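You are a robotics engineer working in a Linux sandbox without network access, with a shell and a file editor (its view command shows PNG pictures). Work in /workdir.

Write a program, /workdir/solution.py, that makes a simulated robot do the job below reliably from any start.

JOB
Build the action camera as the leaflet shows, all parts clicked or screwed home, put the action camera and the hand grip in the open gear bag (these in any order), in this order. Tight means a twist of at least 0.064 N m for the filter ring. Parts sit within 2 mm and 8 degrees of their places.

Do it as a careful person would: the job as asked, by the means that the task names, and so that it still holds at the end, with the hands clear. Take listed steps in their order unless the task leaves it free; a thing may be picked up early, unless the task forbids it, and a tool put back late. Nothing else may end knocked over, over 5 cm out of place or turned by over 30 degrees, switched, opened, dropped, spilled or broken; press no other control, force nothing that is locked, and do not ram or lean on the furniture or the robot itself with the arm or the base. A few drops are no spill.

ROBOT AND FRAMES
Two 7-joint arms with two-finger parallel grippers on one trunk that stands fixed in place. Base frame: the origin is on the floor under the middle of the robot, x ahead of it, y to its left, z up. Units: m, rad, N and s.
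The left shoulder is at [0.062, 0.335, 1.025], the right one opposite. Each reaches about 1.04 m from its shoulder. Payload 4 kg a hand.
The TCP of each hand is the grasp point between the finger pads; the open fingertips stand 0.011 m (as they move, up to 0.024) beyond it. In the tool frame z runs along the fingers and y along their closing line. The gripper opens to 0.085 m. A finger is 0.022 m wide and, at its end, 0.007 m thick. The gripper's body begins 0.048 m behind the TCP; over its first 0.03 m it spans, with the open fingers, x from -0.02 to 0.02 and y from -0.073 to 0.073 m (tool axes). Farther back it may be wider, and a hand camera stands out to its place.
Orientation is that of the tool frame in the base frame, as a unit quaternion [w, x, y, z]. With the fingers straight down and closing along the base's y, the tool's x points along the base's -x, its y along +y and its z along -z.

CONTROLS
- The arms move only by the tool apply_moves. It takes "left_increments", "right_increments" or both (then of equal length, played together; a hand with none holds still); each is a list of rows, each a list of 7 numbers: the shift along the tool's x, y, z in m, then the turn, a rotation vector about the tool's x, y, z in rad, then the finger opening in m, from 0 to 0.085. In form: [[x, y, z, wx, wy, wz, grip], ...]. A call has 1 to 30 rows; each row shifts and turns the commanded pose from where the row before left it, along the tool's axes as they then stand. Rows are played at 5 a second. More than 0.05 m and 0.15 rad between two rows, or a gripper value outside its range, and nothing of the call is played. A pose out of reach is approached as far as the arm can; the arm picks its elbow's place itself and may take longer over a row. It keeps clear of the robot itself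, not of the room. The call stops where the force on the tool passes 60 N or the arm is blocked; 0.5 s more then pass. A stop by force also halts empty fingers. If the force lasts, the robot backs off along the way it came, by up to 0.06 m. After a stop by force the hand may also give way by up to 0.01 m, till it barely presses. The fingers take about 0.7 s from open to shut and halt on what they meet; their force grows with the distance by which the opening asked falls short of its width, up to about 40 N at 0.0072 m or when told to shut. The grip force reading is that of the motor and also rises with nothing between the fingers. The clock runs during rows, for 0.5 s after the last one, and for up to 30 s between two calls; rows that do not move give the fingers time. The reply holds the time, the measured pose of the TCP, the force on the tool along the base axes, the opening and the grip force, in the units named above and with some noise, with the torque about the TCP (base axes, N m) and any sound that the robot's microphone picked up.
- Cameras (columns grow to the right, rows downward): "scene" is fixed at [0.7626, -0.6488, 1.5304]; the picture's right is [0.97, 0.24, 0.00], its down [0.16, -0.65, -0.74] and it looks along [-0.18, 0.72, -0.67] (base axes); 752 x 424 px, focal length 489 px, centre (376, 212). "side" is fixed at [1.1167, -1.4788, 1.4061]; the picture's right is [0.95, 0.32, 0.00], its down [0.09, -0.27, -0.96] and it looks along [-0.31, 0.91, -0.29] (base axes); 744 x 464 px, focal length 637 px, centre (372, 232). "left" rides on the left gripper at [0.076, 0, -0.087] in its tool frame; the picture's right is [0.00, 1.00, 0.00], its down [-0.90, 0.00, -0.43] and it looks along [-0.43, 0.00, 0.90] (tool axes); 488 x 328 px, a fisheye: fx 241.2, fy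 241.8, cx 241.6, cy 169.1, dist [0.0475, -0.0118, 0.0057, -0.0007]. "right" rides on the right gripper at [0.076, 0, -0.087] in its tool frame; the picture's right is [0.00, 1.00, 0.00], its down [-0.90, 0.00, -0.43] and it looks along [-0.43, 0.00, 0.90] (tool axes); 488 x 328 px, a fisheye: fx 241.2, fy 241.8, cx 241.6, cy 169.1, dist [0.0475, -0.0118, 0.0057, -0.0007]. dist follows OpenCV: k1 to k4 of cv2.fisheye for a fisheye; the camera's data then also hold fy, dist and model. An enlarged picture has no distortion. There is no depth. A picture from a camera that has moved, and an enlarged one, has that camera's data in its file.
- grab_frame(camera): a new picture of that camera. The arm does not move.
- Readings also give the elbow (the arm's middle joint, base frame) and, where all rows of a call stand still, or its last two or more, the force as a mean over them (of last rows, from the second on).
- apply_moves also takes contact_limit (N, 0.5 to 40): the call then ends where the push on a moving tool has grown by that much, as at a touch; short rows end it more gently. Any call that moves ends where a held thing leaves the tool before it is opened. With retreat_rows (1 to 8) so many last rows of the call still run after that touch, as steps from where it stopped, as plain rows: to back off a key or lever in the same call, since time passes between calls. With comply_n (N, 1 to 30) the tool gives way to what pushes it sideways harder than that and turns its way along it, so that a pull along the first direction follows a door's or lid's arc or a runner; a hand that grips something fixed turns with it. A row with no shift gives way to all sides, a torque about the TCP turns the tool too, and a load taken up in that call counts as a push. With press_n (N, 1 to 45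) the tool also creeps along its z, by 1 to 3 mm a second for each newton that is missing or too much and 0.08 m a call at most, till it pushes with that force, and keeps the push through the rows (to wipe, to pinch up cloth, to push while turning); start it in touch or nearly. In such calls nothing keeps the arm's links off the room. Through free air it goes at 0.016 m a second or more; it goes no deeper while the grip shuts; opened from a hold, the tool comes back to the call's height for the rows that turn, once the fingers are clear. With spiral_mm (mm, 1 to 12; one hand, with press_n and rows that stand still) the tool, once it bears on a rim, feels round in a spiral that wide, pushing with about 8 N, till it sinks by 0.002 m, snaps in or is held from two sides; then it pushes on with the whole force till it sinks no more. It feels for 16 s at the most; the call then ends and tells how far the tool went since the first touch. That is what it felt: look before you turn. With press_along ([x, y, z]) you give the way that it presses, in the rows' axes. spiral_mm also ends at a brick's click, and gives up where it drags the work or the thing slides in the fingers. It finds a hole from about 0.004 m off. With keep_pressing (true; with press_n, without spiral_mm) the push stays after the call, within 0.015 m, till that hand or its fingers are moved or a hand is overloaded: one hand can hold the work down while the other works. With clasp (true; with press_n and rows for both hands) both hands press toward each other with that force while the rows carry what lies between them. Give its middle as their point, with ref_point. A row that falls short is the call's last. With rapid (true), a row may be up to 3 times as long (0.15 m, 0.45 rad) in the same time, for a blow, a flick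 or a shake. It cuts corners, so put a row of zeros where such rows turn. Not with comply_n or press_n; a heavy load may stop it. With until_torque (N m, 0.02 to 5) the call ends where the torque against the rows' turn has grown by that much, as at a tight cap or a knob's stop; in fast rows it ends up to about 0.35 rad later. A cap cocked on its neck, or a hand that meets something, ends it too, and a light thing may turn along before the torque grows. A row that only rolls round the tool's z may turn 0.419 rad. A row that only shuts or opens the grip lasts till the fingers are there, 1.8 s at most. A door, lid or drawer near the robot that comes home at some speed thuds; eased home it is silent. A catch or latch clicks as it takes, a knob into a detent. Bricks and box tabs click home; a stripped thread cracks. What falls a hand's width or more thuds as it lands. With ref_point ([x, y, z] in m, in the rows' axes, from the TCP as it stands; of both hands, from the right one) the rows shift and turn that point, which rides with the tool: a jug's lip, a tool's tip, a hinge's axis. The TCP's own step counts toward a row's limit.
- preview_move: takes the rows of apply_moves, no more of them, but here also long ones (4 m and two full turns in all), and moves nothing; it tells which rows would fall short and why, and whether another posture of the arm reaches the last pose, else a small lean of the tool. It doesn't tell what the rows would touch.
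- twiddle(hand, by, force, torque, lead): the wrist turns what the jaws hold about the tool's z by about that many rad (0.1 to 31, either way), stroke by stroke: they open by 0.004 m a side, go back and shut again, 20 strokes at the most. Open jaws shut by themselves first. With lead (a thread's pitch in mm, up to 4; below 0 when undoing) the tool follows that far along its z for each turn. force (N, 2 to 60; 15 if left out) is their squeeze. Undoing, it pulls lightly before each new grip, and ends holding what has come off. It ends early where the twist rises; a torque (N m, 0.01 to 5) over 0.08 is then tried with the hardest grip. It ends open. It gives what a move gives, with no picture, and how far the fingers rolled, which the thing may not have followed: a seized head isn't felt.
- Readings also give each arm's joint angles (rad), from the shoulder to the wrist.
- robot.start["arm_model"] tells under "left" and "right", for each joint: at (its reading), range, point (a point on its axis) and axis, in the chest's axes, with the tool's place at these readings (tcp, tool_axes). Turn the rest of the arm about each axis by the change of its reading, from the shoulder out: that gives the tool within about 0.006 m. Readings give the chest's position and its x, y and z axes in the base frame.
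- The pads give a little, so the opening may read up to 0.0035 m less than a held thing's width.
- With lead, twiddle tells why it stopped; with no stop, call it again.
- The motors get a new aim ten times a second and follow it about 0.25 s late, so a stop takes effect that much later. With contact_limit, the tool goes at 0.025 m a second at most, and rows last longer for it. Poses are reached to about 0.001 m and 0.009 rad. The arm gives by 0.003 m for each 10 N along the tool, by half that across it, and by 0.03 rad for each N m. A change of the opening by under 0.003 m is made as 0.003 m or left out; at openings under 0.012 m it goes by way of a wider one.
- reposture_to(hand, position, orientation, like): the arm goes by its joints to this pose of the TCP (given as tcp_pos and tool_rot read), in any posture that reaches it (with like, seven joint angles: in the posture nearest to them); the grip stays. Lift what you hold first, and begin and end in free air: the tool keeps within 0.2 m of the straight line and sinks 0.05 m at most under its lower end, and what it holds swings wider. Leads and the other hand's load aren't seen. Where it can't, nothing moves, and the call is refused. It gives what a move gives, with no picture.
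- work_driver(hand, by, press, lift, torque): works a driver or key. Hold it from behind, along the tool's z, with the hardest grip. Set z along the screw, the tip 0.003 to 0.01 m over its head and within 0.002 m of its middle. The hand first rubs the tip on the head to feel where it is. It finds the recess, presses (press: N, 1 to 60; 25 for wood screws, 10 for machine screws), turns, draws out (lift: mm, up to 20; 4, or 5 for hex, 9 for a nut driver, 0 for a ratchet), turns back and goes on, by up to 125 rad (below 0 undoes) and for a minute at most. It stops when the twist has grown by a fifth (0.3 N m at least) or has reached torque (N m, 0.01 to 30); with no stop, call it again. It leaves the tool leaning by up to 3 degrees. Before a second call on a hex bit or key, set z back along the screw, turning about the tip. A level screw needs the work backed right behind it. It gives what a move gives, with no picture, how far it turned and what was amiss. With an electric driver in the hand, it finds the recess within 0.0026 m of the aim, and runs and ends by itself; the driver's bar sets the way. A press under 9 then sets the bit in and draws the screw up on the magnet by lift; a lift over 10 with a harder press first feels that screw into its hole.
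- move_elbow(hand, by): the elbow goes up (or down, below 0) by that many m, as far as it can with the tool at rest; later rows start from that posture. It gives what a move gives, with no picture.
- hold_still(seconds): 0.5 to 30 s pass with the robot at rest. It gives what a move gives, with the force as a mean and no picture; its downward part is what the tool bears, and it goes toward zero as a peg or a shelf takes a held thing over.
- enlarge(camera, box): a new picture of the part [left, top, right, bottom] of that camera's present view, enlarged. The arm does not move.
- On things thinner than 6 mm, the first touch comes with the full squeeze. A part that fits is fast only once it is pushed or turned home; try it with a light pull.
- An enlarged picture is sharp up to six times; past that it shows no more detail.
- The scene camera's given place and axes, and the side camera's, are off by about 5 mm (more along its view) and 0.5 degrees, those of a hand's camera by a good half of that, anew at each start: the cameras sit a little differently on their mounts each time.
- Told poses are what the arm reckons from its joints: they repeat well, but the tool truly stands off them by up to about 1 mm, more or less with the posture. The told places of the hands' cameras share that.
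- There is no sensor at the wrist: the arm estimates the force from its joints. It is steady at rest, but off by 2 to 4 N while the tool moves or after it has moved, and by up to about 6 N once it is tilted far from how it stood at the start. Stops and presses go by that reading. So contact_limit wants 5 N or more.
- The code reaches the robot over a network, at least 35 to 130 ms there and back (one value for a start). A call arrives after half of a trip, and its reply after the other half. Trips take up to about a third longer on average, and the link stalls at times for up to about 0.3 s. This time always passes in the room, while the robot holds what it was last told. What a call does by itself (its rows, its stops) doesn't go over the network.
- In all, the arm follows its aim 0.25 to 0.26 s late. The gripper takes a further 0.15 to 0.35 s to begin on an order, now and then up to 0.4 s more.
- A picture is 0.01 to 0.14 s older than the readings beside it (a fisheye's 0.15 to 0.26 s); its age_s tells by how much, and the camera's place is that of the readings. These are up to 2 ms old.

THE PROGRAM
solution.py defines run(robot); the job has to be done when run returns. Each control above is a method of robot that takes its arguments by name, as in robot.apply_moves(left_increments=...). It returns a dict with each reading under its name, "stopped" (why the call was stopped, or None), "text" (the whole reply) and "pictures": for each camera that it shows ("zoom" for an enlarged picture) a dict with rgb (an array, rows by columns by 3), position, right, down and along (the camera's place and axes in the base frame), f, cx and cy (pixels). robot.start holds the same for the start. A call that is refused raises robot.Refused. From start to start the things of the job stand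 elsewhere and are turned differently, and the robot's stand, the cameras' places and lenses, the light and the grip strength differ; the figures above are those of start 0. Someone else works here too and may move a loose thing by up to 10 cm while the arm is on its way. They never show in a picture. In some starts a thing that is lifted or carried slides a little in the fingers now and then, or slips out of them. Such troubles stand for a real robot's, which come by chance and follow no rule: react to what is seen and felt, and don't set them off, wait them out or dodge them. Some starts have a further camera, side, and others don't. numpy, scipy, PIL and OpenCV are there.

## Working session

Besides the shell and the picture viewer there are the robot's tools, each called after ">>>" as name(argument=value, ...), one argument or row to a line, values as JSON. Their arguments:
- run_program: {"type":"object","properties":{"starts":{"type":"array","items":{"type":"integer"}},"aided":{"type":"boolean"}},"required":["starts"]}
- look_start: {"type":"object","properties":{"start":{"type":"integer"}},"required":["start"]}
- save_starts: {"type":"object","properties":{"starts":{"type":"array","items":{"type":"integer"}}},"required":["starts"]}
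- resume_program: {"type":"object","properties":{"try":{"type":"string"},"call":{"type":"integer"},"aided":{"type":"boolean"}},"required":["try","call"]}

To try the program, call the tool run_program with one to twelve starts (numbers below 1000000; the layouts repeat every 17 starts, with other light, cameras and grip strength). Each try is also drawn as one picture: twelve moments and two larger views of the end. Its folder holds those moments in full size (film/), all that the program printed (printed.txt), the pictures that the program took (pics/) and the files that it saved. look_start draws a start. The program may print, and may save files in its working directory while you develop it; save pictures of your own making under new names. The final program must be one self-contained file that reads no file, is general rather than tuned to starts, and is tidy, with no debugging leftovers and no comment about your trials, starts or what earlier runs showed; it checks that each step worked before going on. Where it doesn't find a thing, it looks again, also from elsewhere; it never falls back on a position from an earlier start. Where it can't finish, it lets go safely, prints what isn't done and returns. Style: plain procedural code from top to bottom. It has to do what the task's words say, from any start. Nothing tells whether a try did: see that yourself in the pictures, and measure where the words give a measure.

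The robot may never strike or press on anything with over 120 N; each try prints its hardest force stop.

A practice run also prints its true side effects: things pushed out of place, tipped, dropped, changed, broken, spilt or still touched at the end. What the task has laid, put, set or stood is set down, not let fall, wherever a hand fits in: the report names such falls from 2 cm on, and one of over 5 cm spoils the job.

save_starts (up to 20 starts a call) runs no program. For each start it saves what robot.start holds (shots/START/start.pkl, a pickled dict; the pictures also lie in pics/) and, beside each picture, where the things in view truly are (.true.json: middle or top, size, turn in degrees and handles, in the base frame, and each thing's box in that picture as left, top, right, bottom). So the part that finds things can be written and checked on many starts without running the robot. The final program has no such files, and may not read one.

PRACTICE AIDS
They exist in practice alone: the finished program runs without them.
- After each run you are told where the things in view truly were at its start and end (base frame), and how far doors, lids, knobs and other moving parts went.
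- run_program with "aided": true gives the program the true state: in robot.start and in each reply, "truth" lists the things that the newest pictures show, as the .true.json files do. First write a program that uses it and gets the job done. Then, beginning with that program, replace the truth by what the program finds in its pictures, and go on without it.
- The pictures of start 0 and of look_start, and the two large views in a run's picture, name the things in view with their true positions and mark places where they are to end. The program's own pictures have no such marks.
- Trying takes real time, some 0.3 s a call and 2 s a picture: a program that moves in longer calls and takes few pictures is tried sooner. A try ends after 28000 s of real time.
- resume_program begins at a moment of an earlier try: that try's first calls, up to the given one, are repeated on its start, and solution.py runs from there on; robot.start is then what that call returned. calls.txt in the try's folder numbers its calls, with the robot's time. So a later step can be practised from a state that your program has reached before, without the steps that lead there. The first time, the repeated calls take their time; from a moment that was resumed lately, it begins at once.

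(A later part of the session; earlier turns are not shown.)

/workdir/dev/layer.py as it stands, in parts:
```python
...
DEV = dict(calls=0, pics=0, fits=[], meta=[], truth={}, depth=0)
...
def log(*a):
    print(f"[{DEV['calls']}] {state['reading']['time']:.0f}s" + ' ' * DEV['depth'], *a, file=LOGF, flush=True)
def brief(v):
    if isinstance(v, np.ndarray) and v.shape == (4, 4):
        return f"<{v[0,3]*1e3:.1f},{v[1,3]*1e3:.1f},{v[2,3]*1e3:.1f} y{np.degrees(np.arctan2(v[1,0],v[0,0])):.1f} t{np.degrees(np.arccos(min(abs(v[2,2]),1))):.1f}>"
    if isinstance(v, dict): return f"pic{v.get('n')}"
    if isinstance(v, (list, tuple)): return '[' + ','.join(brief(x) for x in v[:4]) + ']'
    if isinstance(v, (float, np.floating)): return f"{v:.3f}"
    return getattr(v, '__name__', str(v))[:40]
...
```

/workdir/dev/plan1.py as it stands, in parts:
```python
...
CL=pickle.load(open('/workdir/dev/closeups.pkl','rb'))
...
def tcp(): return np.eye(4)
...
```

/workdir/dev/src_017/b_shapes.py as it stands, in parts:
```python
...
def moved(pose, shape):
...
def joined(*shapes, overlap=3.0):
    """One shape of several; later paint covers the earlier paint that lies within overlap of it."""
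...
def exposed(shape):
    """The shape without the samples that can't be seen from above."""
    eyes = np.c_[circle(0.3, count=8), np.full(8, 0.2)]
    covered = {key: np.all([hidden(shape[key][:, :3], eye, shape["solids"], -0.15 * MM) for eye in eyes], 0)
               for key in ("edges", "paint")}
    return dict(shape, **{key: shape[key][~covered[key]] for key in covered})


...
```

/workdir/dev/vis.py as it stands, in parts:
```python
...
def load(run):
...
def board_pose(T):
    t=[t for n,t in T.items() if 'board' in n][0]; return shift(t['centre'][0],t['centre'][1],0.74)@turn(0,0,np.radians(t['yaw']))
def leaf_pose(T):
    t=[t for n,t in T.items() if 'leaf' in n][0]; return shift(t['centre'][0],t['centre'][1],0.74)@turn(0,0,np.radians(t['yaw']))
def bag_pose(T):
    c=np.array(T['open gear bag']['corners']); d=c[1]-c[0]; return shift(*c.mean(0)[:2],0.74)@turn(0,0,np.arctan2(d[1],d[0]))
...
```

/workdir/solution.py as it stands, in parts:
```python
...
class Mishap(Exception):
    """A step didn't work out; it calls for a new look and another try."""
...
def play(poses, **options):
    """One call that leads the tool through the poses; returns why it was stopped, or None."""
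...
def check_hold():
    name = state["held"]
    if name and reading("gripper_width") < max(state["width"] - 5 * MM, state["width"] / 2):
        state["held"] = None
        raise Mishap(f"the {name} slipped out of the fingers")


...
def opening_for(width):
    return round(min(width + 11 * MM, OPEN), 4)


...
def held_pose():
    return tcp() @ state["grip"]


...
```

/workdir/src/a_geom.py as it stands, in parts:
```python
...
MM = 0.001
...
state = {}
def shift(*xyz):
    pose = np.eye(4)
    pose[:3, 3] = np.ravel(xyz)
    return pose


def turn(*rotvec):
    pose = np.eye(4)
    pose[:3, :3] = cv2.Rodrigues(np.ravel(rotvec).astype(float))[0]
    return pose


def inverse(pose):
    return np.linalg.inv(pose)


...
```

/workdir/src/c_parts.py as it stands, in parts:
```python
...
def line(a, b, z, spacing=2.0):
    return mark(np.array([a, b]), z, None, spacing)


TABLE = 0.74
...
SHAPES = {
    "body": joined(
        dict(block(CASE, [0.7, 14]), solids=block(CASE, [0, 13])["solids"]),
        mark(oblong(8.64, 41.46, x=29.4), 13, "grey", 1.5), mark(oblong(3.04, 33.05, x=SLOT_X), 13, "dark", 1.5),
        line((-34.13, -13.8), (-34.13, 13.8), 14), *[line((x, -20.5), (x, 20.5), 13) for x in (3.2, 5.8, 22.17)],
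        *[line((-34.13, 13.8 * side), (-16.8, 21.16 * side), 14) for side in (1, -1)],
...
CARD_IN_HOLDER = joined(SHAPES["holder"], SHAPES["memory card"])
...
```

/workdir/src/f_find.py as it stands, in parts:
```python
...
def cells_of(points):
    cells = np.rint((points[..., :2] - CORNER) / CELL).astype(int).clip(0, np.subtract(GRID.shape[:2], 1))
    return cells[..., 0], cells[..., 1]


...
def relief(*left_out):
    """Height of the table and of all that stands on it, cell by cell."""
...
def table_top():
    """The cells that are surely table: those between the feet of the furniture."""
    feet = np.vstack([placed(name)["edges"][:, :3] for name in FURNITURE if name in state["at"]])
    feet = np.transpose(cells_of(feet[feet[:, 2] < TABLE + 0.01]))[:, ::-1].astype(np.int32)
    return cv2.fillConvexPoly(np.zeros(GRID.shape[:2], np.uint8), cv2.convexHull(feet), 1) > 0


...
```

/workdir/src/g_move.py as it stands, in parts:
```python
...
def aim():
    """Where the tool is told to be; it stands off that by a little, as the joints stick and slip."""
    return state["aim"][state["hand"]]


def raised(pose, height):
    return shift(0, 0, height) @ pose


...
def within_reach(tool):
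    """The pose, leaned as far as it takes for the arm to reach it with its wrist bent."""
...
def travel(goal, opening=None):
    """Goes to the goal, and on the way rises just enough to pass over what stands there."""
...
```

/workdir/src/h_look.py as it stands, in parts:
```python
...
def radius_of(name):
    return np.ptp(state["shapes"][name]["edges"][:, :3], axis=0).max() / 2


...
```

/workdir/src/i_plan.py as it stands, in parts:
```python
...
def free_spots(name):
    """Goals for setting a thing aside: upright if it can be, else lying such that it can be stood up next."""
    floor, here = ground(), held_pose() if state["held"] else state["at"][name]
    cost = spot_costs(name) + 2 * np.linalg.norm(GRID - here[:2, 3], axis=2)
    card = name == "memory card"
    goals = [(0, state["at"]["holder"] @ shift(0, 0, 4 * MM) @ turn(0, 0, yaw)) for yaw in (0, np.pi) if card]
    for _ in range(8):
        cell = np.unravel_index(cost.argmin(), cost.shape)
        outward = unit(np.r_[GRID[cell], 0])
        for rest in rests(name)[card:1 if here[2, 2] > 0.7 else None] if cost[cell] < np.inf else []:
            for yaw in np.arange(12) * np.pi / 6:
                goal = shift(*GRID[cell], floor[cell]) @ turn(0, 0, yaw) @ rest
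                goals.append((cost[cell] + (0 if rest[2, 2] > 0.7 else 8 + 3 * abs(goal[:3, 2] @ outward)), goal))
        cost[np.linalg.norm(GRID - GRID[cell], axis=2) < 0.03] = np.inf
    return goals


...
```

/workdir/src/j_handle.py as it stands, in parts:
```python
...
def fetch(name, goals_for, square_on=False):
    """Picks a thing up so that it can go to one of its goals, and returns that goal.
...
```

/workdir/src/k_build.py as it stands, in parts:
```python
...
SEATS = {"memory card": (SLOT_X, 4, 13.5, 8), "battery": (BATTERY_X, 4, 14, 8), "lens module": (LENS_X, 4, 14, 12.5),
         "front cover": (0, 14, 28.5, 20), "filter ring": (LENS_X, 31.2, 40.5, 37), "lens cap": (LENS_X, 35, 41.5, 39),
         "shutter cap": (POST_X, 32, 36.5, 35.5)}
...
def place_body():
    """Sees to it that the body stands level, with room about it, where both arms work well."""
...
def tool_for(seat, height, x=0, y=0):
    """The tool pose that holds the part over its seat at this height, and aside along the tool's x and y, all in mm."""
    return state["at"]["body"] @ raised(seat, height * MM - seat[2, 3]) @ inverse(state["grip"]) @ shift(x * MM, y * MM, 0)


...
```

```bash
cd /workdir; cat dev/layer.py dev/build.sh dev/plan1.py dev/par.sh dev/stats.py
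```

```text
# ================================================================ development only
import resource, pickle, time, sys, traceback
np.set_printoptions(precision=2, suppress=True, linewidth=200)
DEV = dict(calls=0, pics=0, fits=[], meta=[], truth={}, depth=0)
LOGF = open('log.txt', 'w')
TRUE = {'body': 'action camera', 'battery': 'camera battery'}
def log(*a):
    print(f"[{DEV['calls']}] {state['reading']['time']:.0f}s" + ' ' * DEV['depth'], *a, file=LOGF, flush=True)
def brief(v):
    if isinstance(v, np.ndarray) and v.shape == (4, 4):
        return f"<{v[0,3]*1e3:.1f},{v[1,3]*1e3:.1f},{v[2,3]*1e3:.1f} y{np.degrees(np.arctan2(v[1,0],v[0,0])):.1f} t{np.degrees(np.arccos(min(abs(v[2,2]),1))):.1f}>"
    if isinstance(v, dict): return f"pic{v.get('n')}"
    if isinstance(v, (list, tuple)): return '[' + ','.join(brief(x) for x in v[:4]) + ']'
    if isinstance(v, (float, np.floating)): return f"{v:.3f}"
    return getattr(v, '__name__', str(v))[:40]
_ask = ask
def ask(method, **arguments):
    DEV['calls'] += 1
    try: r = _ask(method, **arguments)
    except state['robot'].Refused as e:
        log('REFUSED', method, e); raise
    if 'left_tcp_pos' in r:
        j = np.array(reading('joint angles')); DEV.setdefault('joints', []).append((DEV['calls'], state['hand'], j, tcp()))
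        if abs(j[4]) > 1.4 or j[5] < 0.3 or abs(j[6]) > 2.7 or method == 'reposture_to': log('JOINTS', method, state['hand'], j, np.array(posture(state['hand'], tcp())))
    for t in r.get('truth') or []:
        old = DEV['truth'].get(t['name']); DEV['truth'][t['name']] = t
        if old and np.linalg.norm(np.subtract(old['centre'], t['centre'])) > 0.006 and t['name'] not in [TRUE.get(n, n) for n in (state['held'], *state['fitted'])]:
            log('TRUTH moved', t['name'], old['centre'], '->', t['centre'], t.get('yaw'), t.get('tilt'))
    extra = [l[:160] for l in r['text'].split('\n') if l and not l.startswith(('left_', 'right_', 'chest', 'time', 'right joints')) and 'as much as was asked' not in l and 'joints allow' not in l]
    if method != 'enlarge' and extra: log('TEXT', extra)
    if 'press_n' in arguments or 'contact_limit' in arguments:
        log('press %s' % arguments['press_n'] if 'press_n' in arguments else 'guard' + (' STOP' if r['stopped'] else ''), brief(tcp()), 'F', reading('ft_force'), 'Tz', reading('ft_torque')[2], 'w', reading('gripper_width'),
            'in body %s' % ((inverse(state['at']['body']) @ held_pose())[:3, 3] * 1e3) if state['held'] and 'body' in state['at'] else '')
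    return r
_photograph = photograph
def photograph(*a):
    p = _photograph(*a); DEV['pics'] += 1; p['n'] = DEV['pics']
    DEV['meta'].append(dict({k: p[k] for k in ('n', 'hand', 'tool', 'f', 'centre')}, w=reading('gripper_width'), tint=state['tint'].get(p['hand']), truth=dict(DEV['truth']),
        state={k: (dict(v) if isinstance(v, dict) else list(v) if isinstance(v, list) else v) for k, v in state.items() if k not in ('robot', 'reading')}))
    return p
_refine = refine
def refine(shape, pose, picture, doubt, others=()):
    out, share = _refine(shape, pose, picture, doubt, others)
    DEV['fits'].append(dict(n=picture['n'], by=sys._getframe(1).f_code.co_name, shape=shape, pose=out, start=pose, share=share, tool=picture['tool'], blinds=[*picture['blinds'], *others], mount=state['mount'][picture['hand']]))
    DEV.setdefault('shares', []).append(round(float(share), 2))
    return out, share
def traced(name):
    f = globals()[name]
    def g(*a, **k):
        big = name in ('fit', 'pack', 'survey', 'put_aside', 'insert', 'screw_home', 'set_down', 'recover', 'pick')
        if name in ('fit', 'pack'):
            pickle.dump(({k: v for k, v in state.items() if k not in ('robot', 'reading')}), open(f"state_{DEV['calls']}.pkl", 'wb'))
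        if big: log('>', name, *[brief(x) for x in a]); DEV['depth'] += 1
        c0 = DEV['calls']; DEV['shares'] = []; t0 = time.process_time()
        before = state['grip'] if name == 'measure_grip' else state['at'].get(a[0]) if name == 'measure' else None
        try: r = f(*a, **k)
        except Mishap as m:
            if big: log('MISHAP', m)
            raise
        finally: DEV['depth'] -= big
        note = ''
        if name == 'measure_grip':
            d = state['grip'] @ inverse(before); note = f"d={(state['grip']-before)[:3,3]*1e3} r={np.degrees(rotvec_of(d))}"
        if name == 'measure': note = brief(state['at'][a[0]]) + f" d={(state['at'][a[0]]-before)[:3,3]*1e3}"
        if name == 'locate':
            t = DEV['truth'].get(TRUE.get(a[0], a[0])); note = brief(state['at'][a[0]]) + (f" true {t['centre']} {t['yaw']} {t['tilt']}" if t else '')
        if name == 'locate_bag': note = brief(state['at']['bag']) + str(DEV['truth'].get('open gear bag', {}).get('centre'))
        if name == 'survey': note = ' '.join(f"{n}{brief(p)}" for n, p in state['at'].items())
        if name == 'calibrate':
            e = inverse(MOUNT) @ state['mount'][state['hand']]; note = f"{e[:3,3]*1e3} {np.degrees(rotvec_of(e))}"
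        if name == 'settle':
            e = inverse(a[0]) @ tcp(); log('settle', (e[:3, 3] * 1e3).round(2), np.degrees(rotvec_of(e)).round(2), 'calls', DEV['calls'] - c0); return r
        if not big or name == 'survey': log(name, *[brief(x) for x in a[:1 if name == 'sits' else 2]], '=', brief(r) if r is not None else '', note, DEV['shares'] or '', f"{time.process_time()-t0:.1f}s")
        return r
    g.__name__ = name; globals()[name] = g
for _n in ('fit', 'pack', 'survey', 'put_aside', 'insert', 'screw_home', 'set_down', 'recover', 'pick', 'locate', 'locate_bag', 'measure', 'measure_grip', 'gap_of', 'twist', 'hook_cover', 'body_turn', 'calibrate', 'find_part', 'find_furniture', 'settle'): traced(_n)
_run = run
def run(robot):
    try:
        if RESUME:
            state.update(pickle.load(open(RESUME, 'rb')), robot=robot, reading=robot.start)
            robot.start['pictures'] = {h: dict(cx=241.6, cy=169.1, f=241.2, dist=[0.0475], rgb=np.zeros((328, 488, 3))) for h in HANDS}
            ask('hold_still', seconds=0.5)
            steps = [(fit, n) for n in SEATS if n not in state['fitted']] + [(pack, n) for n in ('body', 'hand grip') if n not in state['packed']]
            real = survey
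            globals().update(survey=lambda: globals().update(survey=real))
            work(robot, steps)
        else: _run(robot)
    except Exception:
        print(traceback.format_exc()[-1500:])
    finally:
        pickle.dump((DEV['meta'], DEV['fits']), open('fits.pkl', 'wb')); pickle.dump(DEV.get('joints'), open('joints.pkl', 'wb')); print('calls', DEV['calls'], 'pics', DEV['pics'], 'time', state['reading']['time'], 'cpu %.0f' % time.process_time(), 'rss', resource.getrusage(resource.RUSAGE_SELF).ru_maxrss // 1024)
cd /workdir
if [ "$1" = final ]; then cat src/[a-z]_*.py > solution.py; else cat src/[a-z]_*.py dev/layer.py > solution.py; echo "RESUME = '$1'" >> solution.py; fi
python3 -m py_compile solution.py && wc -l solution.py
import sys,glob,json,time
for _f in sorted(glob.glob('/workdir/src/[a-l]_*.py')): exec(compile(open(_f).read(),_f,'exec'))
import pickle
np.set_printoptions(precision=3,suppress=True,linewidth=200)
exec(open('/workdir/dev/vis.py').read().split('def cpose')[0].split('for _f')[0])
src=open('/workdir/dev/vis.py').read(); exec(src[src.index('def true_pose'):src.index('def overlay')]); exec(src[src.index('TRUE='):src.index('def tint_of')])
CL=pickle.load(open('/workdir/dev/closeups.pkl','rb'))
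def locate(name): pass
def locate_bag(): pass
def pick(name,hand,width,grasp):
    state['hand']=hand; t=state['at'][name]@grasp; state.update(held=name,width=width,grip=inverse(grasp)); pose=state['at'].pop(name)
    if name=='memory card': state['at']['holder']=pose; state['shapes'][name]=SHAPES[name]
    maps=[grown(relief(),m*MM) for m in(10,6,2)]
    LOG.append(f"{name.split()[-1][:4]}:{hand[0]} b{np.arccos(-grasp[2,2]):.1f} e{effort(hand,t,width,maps):.1f}"); return True
def tcp(): return np.eye(4)
def set_down(goal,rise=0.05):
    maps=[grown(relief(),m*MM) for m in(10,6,2)]
    LOG[-1]+=f">({goal[0,3]:.2f},{goal[1,3]:.2f},{goal[2,3]:.3f}{'L' if goal[2,2]<.7 else ''}) e{effort(state['hand'],goal@inverse(state['grip']),state['width'],maps):.1f}"
    state['at'][state['held']]=goal; state['held']=None
for run in RUNS[int(sys.argv[1]):int(sys.argv[2])]:
    REC,T=pickle.load(open(run+'/rec.pkl','rb')); LOG=[]; t0=time.time()
    state.update(hand='right',held=None,holder=None,fitted={},packed=[],shapes=dict(SHAPES, **{"memory card": joined(SHAPES["holder"], SHAPES["memory card"])}))
    state['at']={'board':board_pose(T),'leaflet':leaf_pose(T)@shift(0,-0.096,0),'bag':bag_pose(T),**CL[run[-2:]]}
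    try:
        for name in SEATS:
            place_body(); goal=fetch(name,seats,square_on=True); set_down(goal); LOG[-1]=LOG[-1].split('>')[0]+'>'+LOG[-1].split()[-1]
            del state['at'][name]; state['fitted'][name]=None
            state['shapes']['body']=exposed(joined(state['shapes']['body'],moved(inverse(state['at']['body'])@goal,SHAPES[name]),overlap=0))
        for name in('body','hand grip'):
            set_down(fetch(name,bag_spots)); state['packed'].append(name)
    except Mishap as m: LOG.append('FAIL '+str(m))
    print(int(run[-2:])%17,' | '.join(LOG),f'{time.time()-t0:.0f}s',flush=True)
(python3 $1 0 9 $2 $3 > /tmp/a.txt 2>&1 &  python3 $1 9 17 $2 $3 > /tmp/b.txt 2>&1; wait); cat /tmp/a.txt /tmp/b.txt
import sys,glob,re,collections
for d in sorted(glob.glob(f'/workdir/runs/{sys.argv[1]}_*'), key=lambda d:int(d.split('start')[1])):
    L=open(d+'/log.txt').read().split('\n')
    tries=collections.OrderedDict(); cur=None; aside=[]; mish=[]; low=[]
    for l in L:
        m=re.search(r'> insert (\w+ ?\w*)',l)
        if m: cur=m.group(1).strip(); tries[cur]=tries.get(cur,-1)
        if re.search(r'> (fit|pack|screw_home|recover)',l): cur=None
        if cur and 'measure_grip' in l: tries[cur]+=1
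        m=re.search(r'> put_aside ([a-z ]+)',l)
        if m: aside.append(m.group(1).strip().split()[-1])
        m=re.search(r'^\[(\d+)\].*MISHAP (.*)',l)
        if m and (not mish or mish[-1][1]!=m.group(2)): mish.append((m.group(1),m.group(2)))
    s=int(d.split('start')[1])
    print(s,f'L{s%17}',' '.join(f"{k.split()[-1][:4]}{v}" for k,v in tries.items() if v!=1),'| aside',','.join(aside),'|',mish[:3], 'reach' if any('out of reach' in l for l in L) else '', open(d+'/printed.txt').read().strip().split('\n')[-2][:30])
```

```bash
cd /workdir/dev; python3 - <<'E'
s=open('plan1.py').read()
s=s.replace("def tcp(): return np.eye(4)","def tcp(): return np.eye(4)\nstate['grip']=np.eye(4)")
open('plan1.py','w').write(s)
E
time sh par.sh plan1.py
```

```text
0 body:r b0.0 e0.4>(0.56,-0.01,0.749) e0.0 | card:l b0.0 e0.1>e0.0 | batt:l b0.0 e0.0>e0.5 | modu:l b0.6 e0.2>(0.63,-0.06,0.749) e0.5 | modu:r b0.0 e0.2>e0.0 | cove:r b0.3 e0.4>(0.65,-0.05,0.749) e0.1 | cove:r b0.0 e0.6>e1.2 | ring:r b0.0 e0.0>e1.2 | cap:r b0.0 e0.3>e1.2 | cap:r b0.0 e0.0>e1.2 | body:l b0.0 e0.1>(0.65,0.35,0.741) e0.0 | grip:l b0.0 e0.0>(0.62,0.39,0.741) e0.4 16s
1 body:r b0.0 e0.0>(0.52,-0.05,0.749) e0.0 | card:r b0.0 e0.0>e0.1 | batt:r b0.8 e0.9>(0.44,0.08,0.749) e0.7 | batt:r b0.0 e0.1>e0.4 | modu:l b0.0 e0.9>e0.1 | cove:r b0.0 e0.3>e1.2 | ring:r b0.0 e0.0>e1.2 | cap:r b0.0 e0.0>e1.2 | cap:r b0.0 e0.6>e1.2 | body:l b0.0 e0.1>(0.62,0.31,0.741) e0.0 | grip:l b0.0 e0.0>(0.58,0.35,0.741) e0.4 13s
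2 card:r b0.0 e0.0>e0.0 | batt:r b0.0 e0.0>e1.3 | modu:r b0.0 e0.0>e0.1 | cove:r b0.0 e0.3>e1.3 | ring:l b0.0 e0.0>e1.2 | cap:l b0.0 e0.0>e1.2 | cap:l b0.0 e0.0>e1.2 | body:l b0.0 e0.0>(0.71,0.18,0.741) e0.7 | grip:l b0.0 e0.0>(0.71,0.24,0.741) e1.2 6s
3 card:r b0.0 e0.4>e0.3 | batt:r b0.0 e0.1>e0.9 | modu:r b0.0 e0.0>e0.5 | cove:r b0.0 e1.2>e1.7 | ring:r b0.0 e0.0>e1.6 | cap:r b0.0 e0.8>e1.7 | cap:r b0.0 e0.0>e1.7 | body:l b0.3 e0.7>(0.69,0.32,0.741) e0.7 | grip:l b0.0 e0.0>(0.65,0.35,0.741) e0.4 12s
4 card:r b0.0 e0.0>e0.1 | batt:l b0.0 e0.1>e1.0 | modu:r b0.0 e0.4>e0.0 | cove:r b0.0 e0.8>e1.2 | ring:r b0.0 e0.0>e1.2 | cap:r b0.0 e0.3>e1.2 | cap:r b0.0 e0.0>e1.2 | body:l b0.0 e0.5>(0.65,0.28,0.741) e0.0 | grip:l b0.0 e0.1>(0.62,0.32,0.741) e0.4 10s
5 card:r b0.0 e0.0>e0.0 | batt:r b0.0 e0.4>e1.2 | modu:r b0.2 e0.2>(0.36,0.03,0.749) e0.0 | modu:r b0.0 e0.0>e0.0 | cove:r b0.0 e0.0>e1.2 | ring:l b0.0 e0.0>e1.2 | cap:l b0.0 e0.4>e1.2 | cap:l b0.0 e0.0>e1.2 | body:l b0.0 e0.0>(0.71,0.18,0.741) e0.7 | grip:l b0.0 e0.0>(0.71,0.24,0.741) e1.2 8s
6 card:r b0.0 e0.9>e0.4 | batt:r b0.0 e0.1>e0.6 | modu:r b0.0 e0.1>e0.4 | cove:r b0.5 e0.3>(0.60,-0.06,0.749) e0.4 | cove:r b0.0 e0.0>(0.60,-0.06,0.749) e0.0 | cove:r b0.0 e0.0>(0.60,-0.06,0.749) e0.0 | cove:r b0.0 e0.0>(0.60,-0.06,0.749) e0.0 | cove:r b0.0 e0.0>(0.60,-0.06,0.749) e0.0 | FAIL the front cover can't be got at 13s
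7 card:r b0.0 e0.0>e0.0 | batt:l b0.0 e0.4>e1.2 | modu:r b0.0 e0.0>e0.1 | cove:r b0.0 e0.2>e1.3 | ring:l b0.0 e0.0>e1.2 | cap:l b0.0 e0.2>e1.2 | cap:l b0.0 e0.0>e1.2 | body:l b0.0 e0.0>(0.71,0.18,0.741) e0.7 | grip:l b0.8 e0.6>(0.43,-0.03,0.749) e0.9 | grip:l b0.0 e0.1>(0.71,0.24,0.741) e1.2 7s
8 body:r b0.2 e0.0>(0.61,-0.08,0.749) e0.0 | card:r b0.0 e0.5>e0.0 | batt:r b0.0 e0.1>e1.3 | modu:r b0.3 e0.0>(0.53,0.01,0.749) e0.2 | modu:r b0.0 e0.1>e0.5 | cove:r b0.5 e0.3>(0.51,0.00,0.749) e0.4 | cove:r b0.0 e0.0>e1.3 | ring:r b0.0 e0.6>e1.2 | cap:r b0.0 e1.2>e1.2 | cap:r b0.0 e0.5>e1.2 | body:l b0.0 e1.0>(0.72,0.28,0.741) e0.7 | grip:l b0.0 e0.0>(0.69,0.32,0.741) e0.7 14s
9 grip:r b0.0 e0.0>(0.42,0.00,0.749) e0.0 | card:r b0.0 e0.0>e0.0 | batt:l b0.0 e0.1>e0.8 | modu:r b0.0 e0.1>e0.4 | cove:r b0.0 e1.0>e1.2 | ring:r b0.0 e0.0>e1.2 | cap:r b0.0 e0.2>e1.2 | cap:r b0.0 e0.0>e1.2 | body:l b0.0 e0.3>(0.65,0.28,0.741) e0.0 | grip:l b0.0 e0.0>(0.62,0.32,0.741) e0.4 14s
10 body:r b0.0 e0.1>(0.47,0.02,0.749) e0.0 | card:l b0.0 e0.0>e0.0 | batt:r b0.0 e0.0>e0.4 | modu:r b0.0 e0.1>e0.0 | cove:r b0.0 e0.6>e1.2 | ring:r b0.0 e0.0>e1.2 | cap:r b0.0 e0.1>e1.2 | cap:r b0.0 e0.0>e1.2 | body:l b0.2 e0.1>(0.81,0.18,0.747) e1.4 | grip:l b0.0 e0.0>(0.45,-0.00,0.749) e0.0 | grip:l b0.5 e0.7>(0.82,0.13,0.749) e2.6 8s
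11 body:r b0.2 e0.4>(0.58,0.00,0.749) e0.0 | grip:l b0.0 e0.0>(0.49,0.08,0.749) e0.0 | card:l b0.0 e0.1>e0.4 | batt:l b1.6 e0.6>(0.63,0.04,0.757L) e0.8 | batt:l b1.0 e0.9>(0.63,0.05,0.749) e1.0 | batt:l b0.0 e0.7>e1.4 | modu:l b0.0 e1.2>e0.4 | cove:r b0.5 e0.3>(0.69,-0.02,0.749) e0.4 | cove:r b0.0 e1.2>e1.3 | ring:r b0.0 e0.8>e1.3 | cap:r b0.0 e1.3>e1.3 | cap:r b0.0 e1.3>e1.3 | body:l b0.0 e0.0>(0.72,0.35,0.741) e0.7 | grip:l b0.0 e0.0>(0.69,0.39,0.741) e0.7 18s
12 body:r b0.0 e0.1>(0.59,-0.13,0.749) e0.0 | card:r b0.0 e0.0>e0.1 | batt:r b0.0 e0.0>e0.4 | modu:r b0.0 e0.9>e0.0 | cove:r b0.0 e1.2>e1.2 | ring:r b0.0 e0.0>e1.2 | cap:r b0.0 e0.2>e1.2 | cap:r b0.0 e0.0>e1.2 | body:l b0.0 e1.3>(0.65,0.28,0.741) e0.0 | grip:l b0.0 e0.0>(0.62,0.32,0.741) e0.4 13s
13 card:r b0.0 e0.3>e0.2 | batt:l b0.0 e0.4>e2.5 | modu:r b0.0 e0.1>e0.7 | cove:r b0.0 e1.6>e1.7 | ring:r b0.0 e0.0>e2.0 | cap:r b0.0 e0.7>e2.0 | cap:r b0.0 e0.2>e1.5 | body:l b0.0 e1.4>(0.69,0.31,0.741) e0.1 | grip:l b0.0 e0.0>(0.65,0.35,0.741) e0.4 10s
14 body:r b0.0 e0.9>(0.61,-0.08,0.749) e0.0 | grip:r b0.0 e0.0>(0.46,0.04,0.749) e0.0 | card:r b0.0 e0.4>e0.4 | batt:r b0.0 e1.3>e0.4 | modu:r b0.0 e1.0>e0.0 | cove:r b0.0 e1.5>e1.2 | ring:r b0.0 e0.0>e1.2 | cap:r b0.0 e0.6>e1.2 | cap:r b0.0 e0.5>e1.4 | body:l b0.0 e1.1>(0.69,0.31,0.741) e0.1 | grip:l b0.0 e0.0>(0.65,0.35,0.741) e0.4 13s
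15 body:r b0.0 e0.0>(0.48,-0.03,0.749) e0.0 | card:r b0.0 e0.0>e0.1 | batt:r b0.0 e0.0>e0.4 | modu:r b0.0 e0.5>e0.0 | cove:r b0.0 e0.9>e1.2 | ring:r b0.0 e0.0>e1.2 | cap:r b0.0 e0.9>e1.2 | cap:r b0.0 e0.0>e1.2 | body:l b0.0 e0.1>(0.69,0.24,0.741) e0.2 | grip:l b0.0 e0.0>(0.65,0.28,0.741) e0.4 10s
16 body:r b0.0 e0.0>(0.57,-0.04,0.749) e0.0 | card:l b0.0 e0.1>e0.1 | batt:r b0.0 e0.0>e0.4 | modu:r b0.0 e1.1>e0.0 | cove:r b0.0 e1.1>e1.2 | ring:r b0.0 e0.0>e1.2 | cap:r b0.0 e0.8>e1.2 | cap:r b0.0 e1.0>e1.2 | body:l b0.0 e0.3>(0.69,0.31,0.741) e0.1 | grip:l b0.0 e0.0>(0.65,0.35,0.741) e0.4 12s
real	1m39.156s
user	3m11.928s
sys	0m4.384s
```

```bash
cd /workdir; python3 - <<'E'
p='src/i_plan.py'; s=open(p).read()
s=s.replace("""                goals.append((cost[cell] + (0 if rest[2, 2] > 0.7 else 8 + 3 * abs(goal[:3, 2] @ outward)), goal))
""","""                lying = 0 if rest[2, 2] > 0.7 else 8 + 3 * abs(goal[:3, 2] @ outward)
                # The cover fits one way round only, and the wrist can't always make the half turn.
                askew = 1 - goal[:3, 0] @ state["at"].get("body", goal)[:3, 0] if name == "front cover" else 0
                goals.append((cost[cell] + lying + askew, goal))
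""")
open(p,'w').write(s)
E
cd dev; cat > route1.py <<'E'
import sys
src_=open('/workdir/dev/plan1.py').read()
exec(src_[:src_.index('def locate(name)')])
def locate(name): pass
def locate_bag(): pass
def unwind(): pass
def reading(n): return state['width']
def tcp(): return aim()
PATHS=[]
def follow(poses,**o):
    PATHS.append((state['held'],[p@state['grip'] for p in [aim(),*poses]],poses)); state['aim'][state['hand']]=poses[-1]
def pick(name,hand,width,grasp):
    state['hand']=hand; t=state['at'][name]@grasp; state.update(held=name,width=width,opening=0,grip=inverse(grasp)); pose=state['at'].pop(name)
    state['aim'][hand]=raised(t,0.016)
    if name=='memory card': state['at']['holder']=pose; state['shapes'][name]=SHAPES[name]
    return True
def set_down(goal,rise=0.016):
    t0=time.time()
    travel(within_reach(raised(goal, rise) @ inverse(state["grip"])))
    LOG.append(f"{state['held'].split()[-1][:4]} n{len(PATHS[-1][1])} top{(max(p[2,3] for p in PATHS[-1][1])-TABLE)*1e3:.0f} {time.time()-t0:.1f}s")
    state['at'][state['held']]=goal; state['held']=None
for run in RUNS[int(sys.argv[1]):int(sys.argv[2])]:
    REC,T=pickle.load(open(run+'/rec.pkl','rb')); LOG=[]; t0=time.time(); PATHS.clear()
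    state.update(hand='right',held=None,holder=None,fitted={},packed=[],aim={},shapes=dict(SHAPES, **{"memory card": CARD_IN_HOLDER}))
    state['at']={'board':board_pose(T),'leaflet':leaf_pose(T)@shift(0,-0.096,0),'bag':bag_pose(T),**CL[run[-2:]]}
    H=relief(); top=table_top()
    try:
        for name in SEATS:
            place_body(); goal=fetch(name,seats,square_on=True); seat=inverse(state['at']['body'])@goal
            set_down(tool_for(seat, 56, -radius_of(name) / MM - 15)@state['grip'],0)
            del state['at'][name]; state['fitted'][name]=None
            state['shapes']['body']=exposed(joined(state['shapes']['body'],moved(inverse(state['at']['body'])@goal,SHAPES[name]),overlap=0))
        for name in('body','hand grip'):
            set_down(fetch(name,bag_spots),0.14); state['packed'].append(name)
    except Mishap as m: LOG.append('FAIL '+str(m))
    print(int(run[-2:])%17,' | '.join(LOG),f'{time.time()-t0:.0f}s',flush=True)
    im=cv2.cvtColor(np.uint8(np.clip(230-((H-TABLE)*1e3)**0.5*14,0,255)),cv2.COLOR_GRAY2BGR); im[top&(H<TABLE+MM)]=(200,255,200)
    for name,path,_ in PATHS:
        for a,b in zip(path,path[1:]):
            h=(b[2,3]-TABLE)/0.15
            pa,pb=[tuple(int(c) for c in cells_of(p[:3,3])[::-1]) for p in (a,b)]
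            cv2.line(im,pa,pb,(int(255*(1-min(h,1))),0,int(255*min(h,1))),2)
    cv2.imwrite(f'/tmp/route{int(run[-2:])%17:02d}.png',im[50:450,100:560][::-1,::-1])
E
time sh par.sh route1.py; python3 - <<'E'
import cv2,numpy as np,glob
ims=[cv2.imread(f) for f in sorted(glob.glob('/tmp/route??.png'))]
ims=[cv2.resize(i,None,fx=0.7,fy=0.7,interpolation=cv2.INTER_AREA) for i in ims]; ims+= [ims[0]*0]*(20-len(ims))
cv2.imwrite('/tmp/v.png',np.vstack([np.hstack(ims[i:i+5]) for i in range(0,20,5)]))
E
```

```text
0 body n17 top25 0.2s | card n21 top65 0.3s | batt n19 top65 0.2s | modu n21 top30 0.3s | modu n11 top65 0.2s | cove n15 top25 0.2s | cove n13 top65 0.2s | ring n13 top65 0.2s | cap n18 top65 0.2s | cap n10 top65 0.1s | body n27 top141 0.3s | grip n28 top141 0.3s 10s
1 body n10 top25 0.2s | card n17 top65 0.2s | batt n18 top37 0.3s | batt n19 top65 0.2s | modu n15 top65 0.3s | cove n16 top65 0.2s | ring n13 top65 0.3s | cap n17 top65 0.3s | cap n17 top66 0.3s | body n26 top141 0.3s | grip n18 top141 0.3s 9s
2 card n16 top66 0.1s | batt n14 top66 0.1s | modu n15 top66 0.1s | cove n21 top66 0.2s | ring n13 top66 0.1s | cap n13 top66 0.2s | cap n10 top67 0.2s | body n28 top141 0.3s | grip n20 top141 0.2s 5s
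3 card n15 top65 0.2s | batt n19 top65 0.2s | modu n18 top65 0.2s | cove n18 top65 0.2s | ring n11 top65 0.2s | cap n16 top65 0.3s | cap n18 top65 0.2s | body n40 top151 0.5s | grip n29 top141 0.3s 8s
4 card n16 top65 0.2s | batt n23 top65 0.3s | modu n14 top65 0.3s | cove n17 top65 0.3s | ring n13 top65 0.2s | cap n18 top65 0.2s | cap n10 top66 0.2s | body n27 top141 0.4s | grip n31 top141 0.4s 8s
5 card n18 top65 0.1s | batt n14 top65 0.2s | modu n12 top28 0.1s | modu n14 top65 0.2s | cove n11 top65 0.1s | ring n13 top65 0.2s | cap n17 top65 0.2s | cap n14 top65 0.2s | body n24 top150 0.3s | grip n25 top141 0.3s 7s
6 card n19 top66 0.2s | batt n20 top66 0.2s | modu n14 top66 0.2s | cove n16 top31 0.3s | cove n12 top66 0.2s | ring n11 top66 0.1s | cap n15 top66 0.2s | cap n10 top67 0.2s | body n9 top26 0.2s | body n27 top141 0.4s | grip n25 top141 0.2s 10s
7 card n17 top65 0.1s | batt n20 top65 0.1s | modu n19 top65 0.1s | cove n19 top65 0.1s | ring n14 top65 0.2s | cap n19 top65 0.1s | cap n13 top66 0.2s | body n26 top156 0.3s | grip n34 top44 0.2s | grip n29 top141 0.1s 5s
8 body n9 top25 0.2s | card n14 top65 0.2s | batt n31 top65 0.4s | modu n16 top56 0.2s | modu n31 top65 0.2s | cove n22 top30 0.2s | cove n15 top65 0.2s | ring n14 top65 0.1s | cap n19 top65 0.1s | cap n15 top66 0.1s | body n26 top141 0.1s | grip n33 top141 0.2s 9s
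9 grip n11 top28 0.2s | card n14 top65 0.2s | batt n15 top65 0.2s | modu n25 top65 0.3s | cove n14 top65 0.2s | ring n13 top65 0.2s | cap n20 top65 0.3s | cap n14 top65 0.3s | body n27 top141 0.4s | grip n28 top141 0.4s 8s
10 body n18 top25 0.2s | card n15 top65 0.1s | batt n14 top65 0.1s | modu n14 top65 0.1s | cove n22 top65 0.1s | ring n14 top65 0.1s | cap n17 top65 0.1s | cap n10 top66 0.1s | body n26 top147 0.1s | grip n17 top25 0.3s | grip n29 top149 0.3s 6s
11 body n10 top28 0.3s | grip n11 top28 0.1s | card n14 top65 0.1s | batt n13 top41 0.3s | batt n30 top43 0.4s | batt n11 top65 0.2s | modu n13 top65 0.2s | cove n12 top25 0.2s | cove n16 top110 0.2s | ring n15 top65 0.2s | cap n20 top65 0.2s | cap n17 top66 0.2s | body n27 top141 0.4s | grip n28 top141 0.2s 13s
12 body n14 top25 0.2s | card n21 top65 0.3s | batt n19 top65 0.3s | modu n13 top65 0.2s | cove n18 top65 0.2s | ring n11 top65 0.3s | cap n15 top65 0.3s | cap n11 top66 0.2s | body n29 top141 0.3s | grip n31 top141 0.4s 10s
13 card n19 top66 0.4s | batt n24 top65 0.2s | modu n14 top65 0.2s | cove n18 top65 0.2s | ring n12 top65 0.2s | cap n16 top65 0.3s | cap n14 top65 0.2s | body n26 top141 0.2s | grip n28 top141 0.3s 7s
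14 body n18 top25 0.2s | grip n9 top25 0.2s | card n21 top65 0.1s | batt n22 top65 0.2s | modu n15 top65 0.2s | cove n16 top65 0.3s | ring n11 top65 0.1s | cap n15 top65 0.2s | cap n10 top66 0.2s | body n28 top141 0.4s | grip n28 top141 0.3s 9s
15 body n12 top25 0.1s | card n17 top65 0.3s | batt n12 top65 0.2s | modu n18 top65 0.2s | cove n22 top65 0.3s | ring n20 top65 0.2s | cap n25 top65 0.3s | cap n14 top66 0.1s | body n26 top141 0.3s | grip n23 top141 0.2s 7s
16 body n9 top25 0.2s | card n21 top65 0.1s | batt n14 top65 0.2s | modu n12 top65 0.2s | cove n15 top65 0.2s | ring n14 top65 0.3s | cap n19 top65 0.4s | cap n18 top65 0.2s | body n25 top141 0.3s | grip n30 top141 0.3s 8s
real	1m11.757s
user	2m17.969s
sys	0m3.755s
```

View /tmp/v.png

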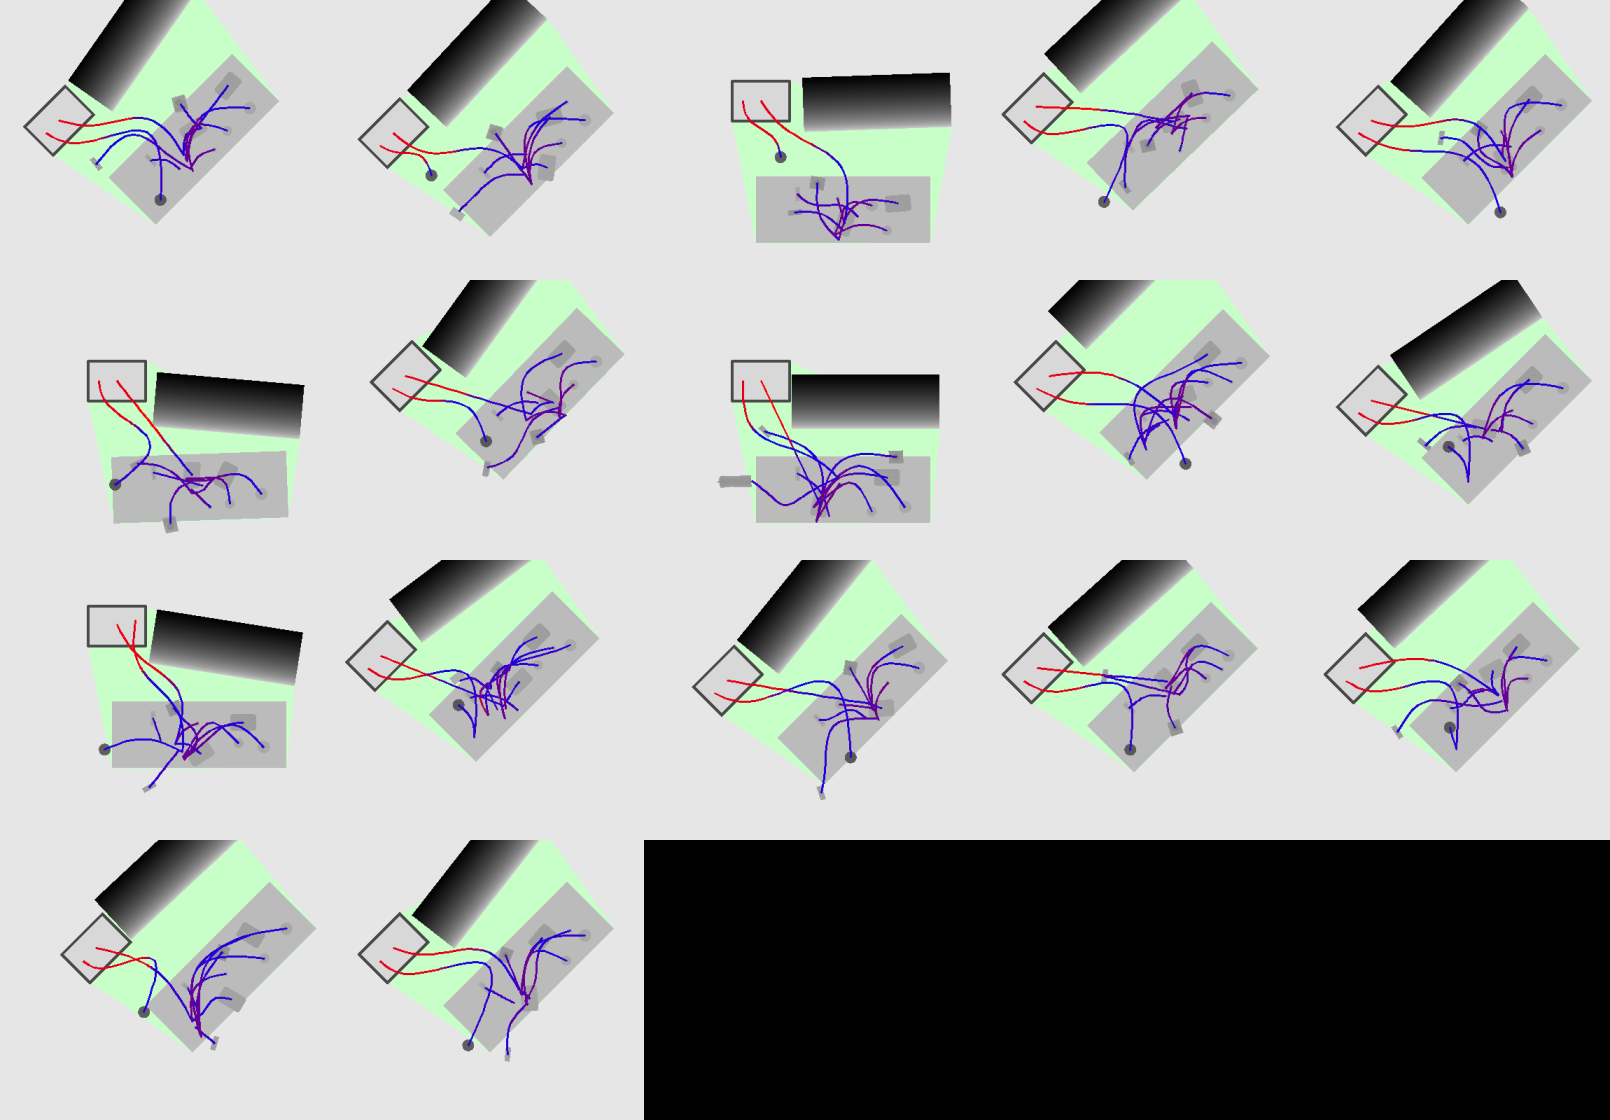

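```bash
cd /workdir; grep -n -B3 -A3 "left the tool" runs/018_start{47,62,55,35,41,40}/log.txt | cut -c1-260 | head -70; tail -5 runs/018_start47/calls.txt | cut -c1-300
```

```text
runs/018_start47/log.txt-26-[47] 117s   guard <576.1,53.0,788.8 y45.2 t0.1> F [-0.3, 2.5, 2.0] Tz 0.09 w 0.0127 
runs/018_start47/log.txt-27-[48] 118s   settle [-0.24  0.19  0.13] [-0.15 -0.03 -0.18] calls 1
runs/018_start47/log.txt-28-[50] 120s  > insert memory card <29.0,0.0,4.0 y180.0 t0.0>
runs/018_start47/log.txt:29:[51] 122s   TEXT ['stopped in row 6 (right hand): the held thing left the tool; the commanded pose is now the measured one']
runs/018_start47/log.txt-30-[51] 122s   MISHAP the memory card slipped out of the fingers
runs/018_start47/log.txt-31-[51] 122s  MISHAP the memory card slipped out of the fingers
runs/018_start47/log.txt-32-[51] 122s > recover
--
runs/018_start62/log.txt-51-[85] 182s   guard <608.6,95.2,790.8 y44.9 t0.1> F [-0.7, 0.1, 0.2] Tz 0.15 w 0.0132 
runs/018_start62/log.txt-52-[86] 182s   settle [ 0.07  0.   -0.62] [-0.03  0.08  0.1 ] calls 1
runs/018_start62/log.txt-53-[88] 185s  > insert memory card <29.0,-0.0,4.0 y180.0 t0.0>
runs/018_start62/log.txt:54:[89] 186s   TEXT ['stopped in row 5 (left hand): the held thing left the tool; the commanded pose is now the measured one']
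runs/018_start62/log.txt-55-[89] 186s   MISHAP the memory card slipped out of the fingers
runs/018_start62/log.txt-56-[89] 186s  MISHAP the memory card slipped out of the fingers
runs/018_start62/log.txt-57-[89] 186s > recover
--
runs/018_start55/log.txt-265-[398] 696s   measure hand grip pic88 = True <392.9,-87.4,740.5 y16.5 t0.1> d=[-0.85  0.5   0.32] [0.63] 0.3s
runs/018_start55/log.txt-266-[400] 698s   guard <393.0,-87.0,847.3 y-163.7 t0.2> F [-0.9, 0.2, 0.6] Tz -0.04 w 0.0451 
runs/018_start55/log.txt-267-[401] 699s   settle [-0.26  0.26 -0.58] [0.07 0.03 0.15] calls 1
runs/018_start55/log.txt:268:[404] 706s  TEXT ['stopped in row 17 (left hand): the held thing left the tool; the commanded pose is now the measured one']
runs/018_start55/log.txt-269-[404] 706s  MISHAP the hand grip slipped out of the fingers
runs/018_start55/log.txt-270-[404] 706s > recover
runs/018_start55/log.txt-271-[405] 708s  TRUTH moved hand grip [0.344, 0.297, 0.36] -> [0.302, 0.342, 0.017] -143.0 90
--
runs/018_start35/log.txt-256-[399] 697s   measure body pic89 = True <518.5,-70.2,748.3 y-91.6 t0.0> d=[-1.47 -0.17 -1.  ] [0.8] 0.4s
runs/018_start35/log.txt-257-[401] 700s   guard <519.0,-69.9,794.2 y-91.5 t0.2> F [0.0, -0.1, 0.9] Tz 0.05 w 0.0592 
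runs/018_start35/log.txt-258-[402] 701s   settle [-0.36  0.12 -0.54] [-0.18 -0.01 -0.11] calls 1
runs/018_start35/log.txt:259:[405] 710s  TEXT ['stopped in row 25 (left hand): the held thing left the tool; the commanded pose is now the measured one']
runs/018_start35/log.txt:260:[406] 711s  MISHAP stopped in row 25 (left hand): the held thing left the tool; the commanded pose is now the measured one
runs/018_start35/log.txt-261-[406] 711s > recover
runs/018_start35/log.txt-262-[407] 712s  > set_down <526.0,-38.0,749.0 y-30.0 t0.0>
runs/018_start35/log.txt-263-[409] 716s   MISHAP the body isn't to be seen in the fingers
--
runs/018_start41/log.txt-43-[78] 171s   guard <566.0,172.9,778.3 y-44.9 t0.1> F [0.0, -1.9, 0.0] Tz -0.07 w 0.0511 
runs/018_start41/log.txt-44-[79] 171s   settle [ 0.35  0.04 -0.18] [0.04 0.11 0.29] calls 1
runs/018_start41/log.txt-45-[81] 174s  > insert battery <13.9,-0.0,4.0 y-0.0 t0.0>
runs/018_start41/log.txt:46:[82] 177s   TEXT ['stopped in row 10 (left hand): the held thing left the tool; the commanded pose is now the measured one']
runs/018_start41/log.txt-47-[82] 177s   MISHAP the battery slipped out of the fingers
runs/018_start41/log.txt-48-[82] 177s  MISHAP the battery slipped out of the fingers
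runs/018_start41/log.txt-49-[82] 177s > recover
--
runs/018_start40/log.txt-102-[161] 296s    guard <750.1,-117.9,770.9 y47.3 t17.2> F [-1.2, 0.2, 1.8] Tz 0.06 w 0.0848 
runs/018_start40/log.txt-103-[162] 296s    settle [ 0.35 -0.02 -0.46] [ 0.    0.02 -0.01] calls 1
runs/018_start40/log.txt-104-[164] 300s   > set_down <672.0,-132.0,749.0 y-30.0 t0.0>
runs/018_start40/log.txt:105:[165] 302s    TEXT ['stopped in row 6 (right hand): the held thing left the tool; the commanded pose is now the measured one']
runs/018_start40/log.txt-106-[165] 302s    MISHAP the front cover slipped out of the fingers
runs/018_start40/log.txt-107-[165] 302s   MISHAP the front cover slipped out of the fingers
runs/018_start40/log.txt-108-[165] 302s  MISHAP the front cover slipped out of the fingers
897 1603.1 s apply_moves
898 1603.2 s enlarge
899 1604.7 s apply_moves
900 1605.6 s apply_moves
901 1612.2 s apply_moves
```

```bash
cd /workdir; python3 - <<'E'
p='dev/layer.py'; s=open(p).read()
s=s.replace("_run = run\n","""_pick, _follow, RND = pick, follow, np.random.default_rng()
def pick(name, *a):
    r = _pick(name, *a)
    if r and INJECT and DEV.get('slips', 0) < 3 and RND.random() < INJECT.get(name, INJECT['*']) * 0.3 ** DEV.get('slips ' + name, 0):
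        DEV['slip'] = 1 if RND.random() < 0.85 else 2
    else: DEV['slip'] = 0
    return r
def follow(poses, **o):
    if state['held'] and DEV.get('slip') and not o and (len(poses) > 7 or (DEV['slip'] == 1 and sys._getframe(2).f_code.co_name == 'insert')):
        DEV['slip'] -= 1
        if not DEV['slip']:
            name = state['held']; k = int(RND.integers(1, max(len(poses) - 3, 2)))
            DEV['slips'] = DEV.get('slips', 0) + 1; DEV['slips ' + name] = DEV.get('slips ' + name, 0) + 1
            _follow(poses[:k])
            log('INJECT', name, k, len(poses), brief(held_pose())); print('INJECT', name, brief(held_pose()))
            state['opening'] = opening_for(state['width']); play([aim()] * 3 + list(poses[k:k + 2]))
            state['opening'] = 0; play([aim()] * 4); check_hold()
            raise Mishap(f"the {name} has shifted in the fingers")
    return _follow(poses, **o)
_run = run
""")
open(p,'w').write(s)
p='dev/build.sh'; s=open(p).read()
s=s.replace("""echo "RESUME = '$1'" >> solution.py;""","""echo "RESUME = '$1'" >> solution.py; echo "INJECT = ${INJECT:-None}" >> solution.py;""")
open(p,'w').write(s)
E
INJECT="{'memory card':0.5,'body':0.3,'hand grip':0.4,'*':0.25}" sh dev/build.sh; tail -3 solution.py
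```

```text
1741 solution.py
        pickle.dump((DEV['meta'], DEV['fits']), open('fits.pkl', 'wb')); pickle.dump(DEV.get('joints'), open('joints.pkl', 'wb')); print('calls', DEV['calls'], 'pics', DEV['pics'], 'time', state['reading']['time'], 'cpu %.0f' % time.process_time(), 'rss', resource.getrusage(resource.RUSAGE_SELF).ru_maxrss // 1024)
RESUME = ''
INJECT = {'memory card':0.5,'body':0.3,'hand grip':0.4,'*':0.25}
```

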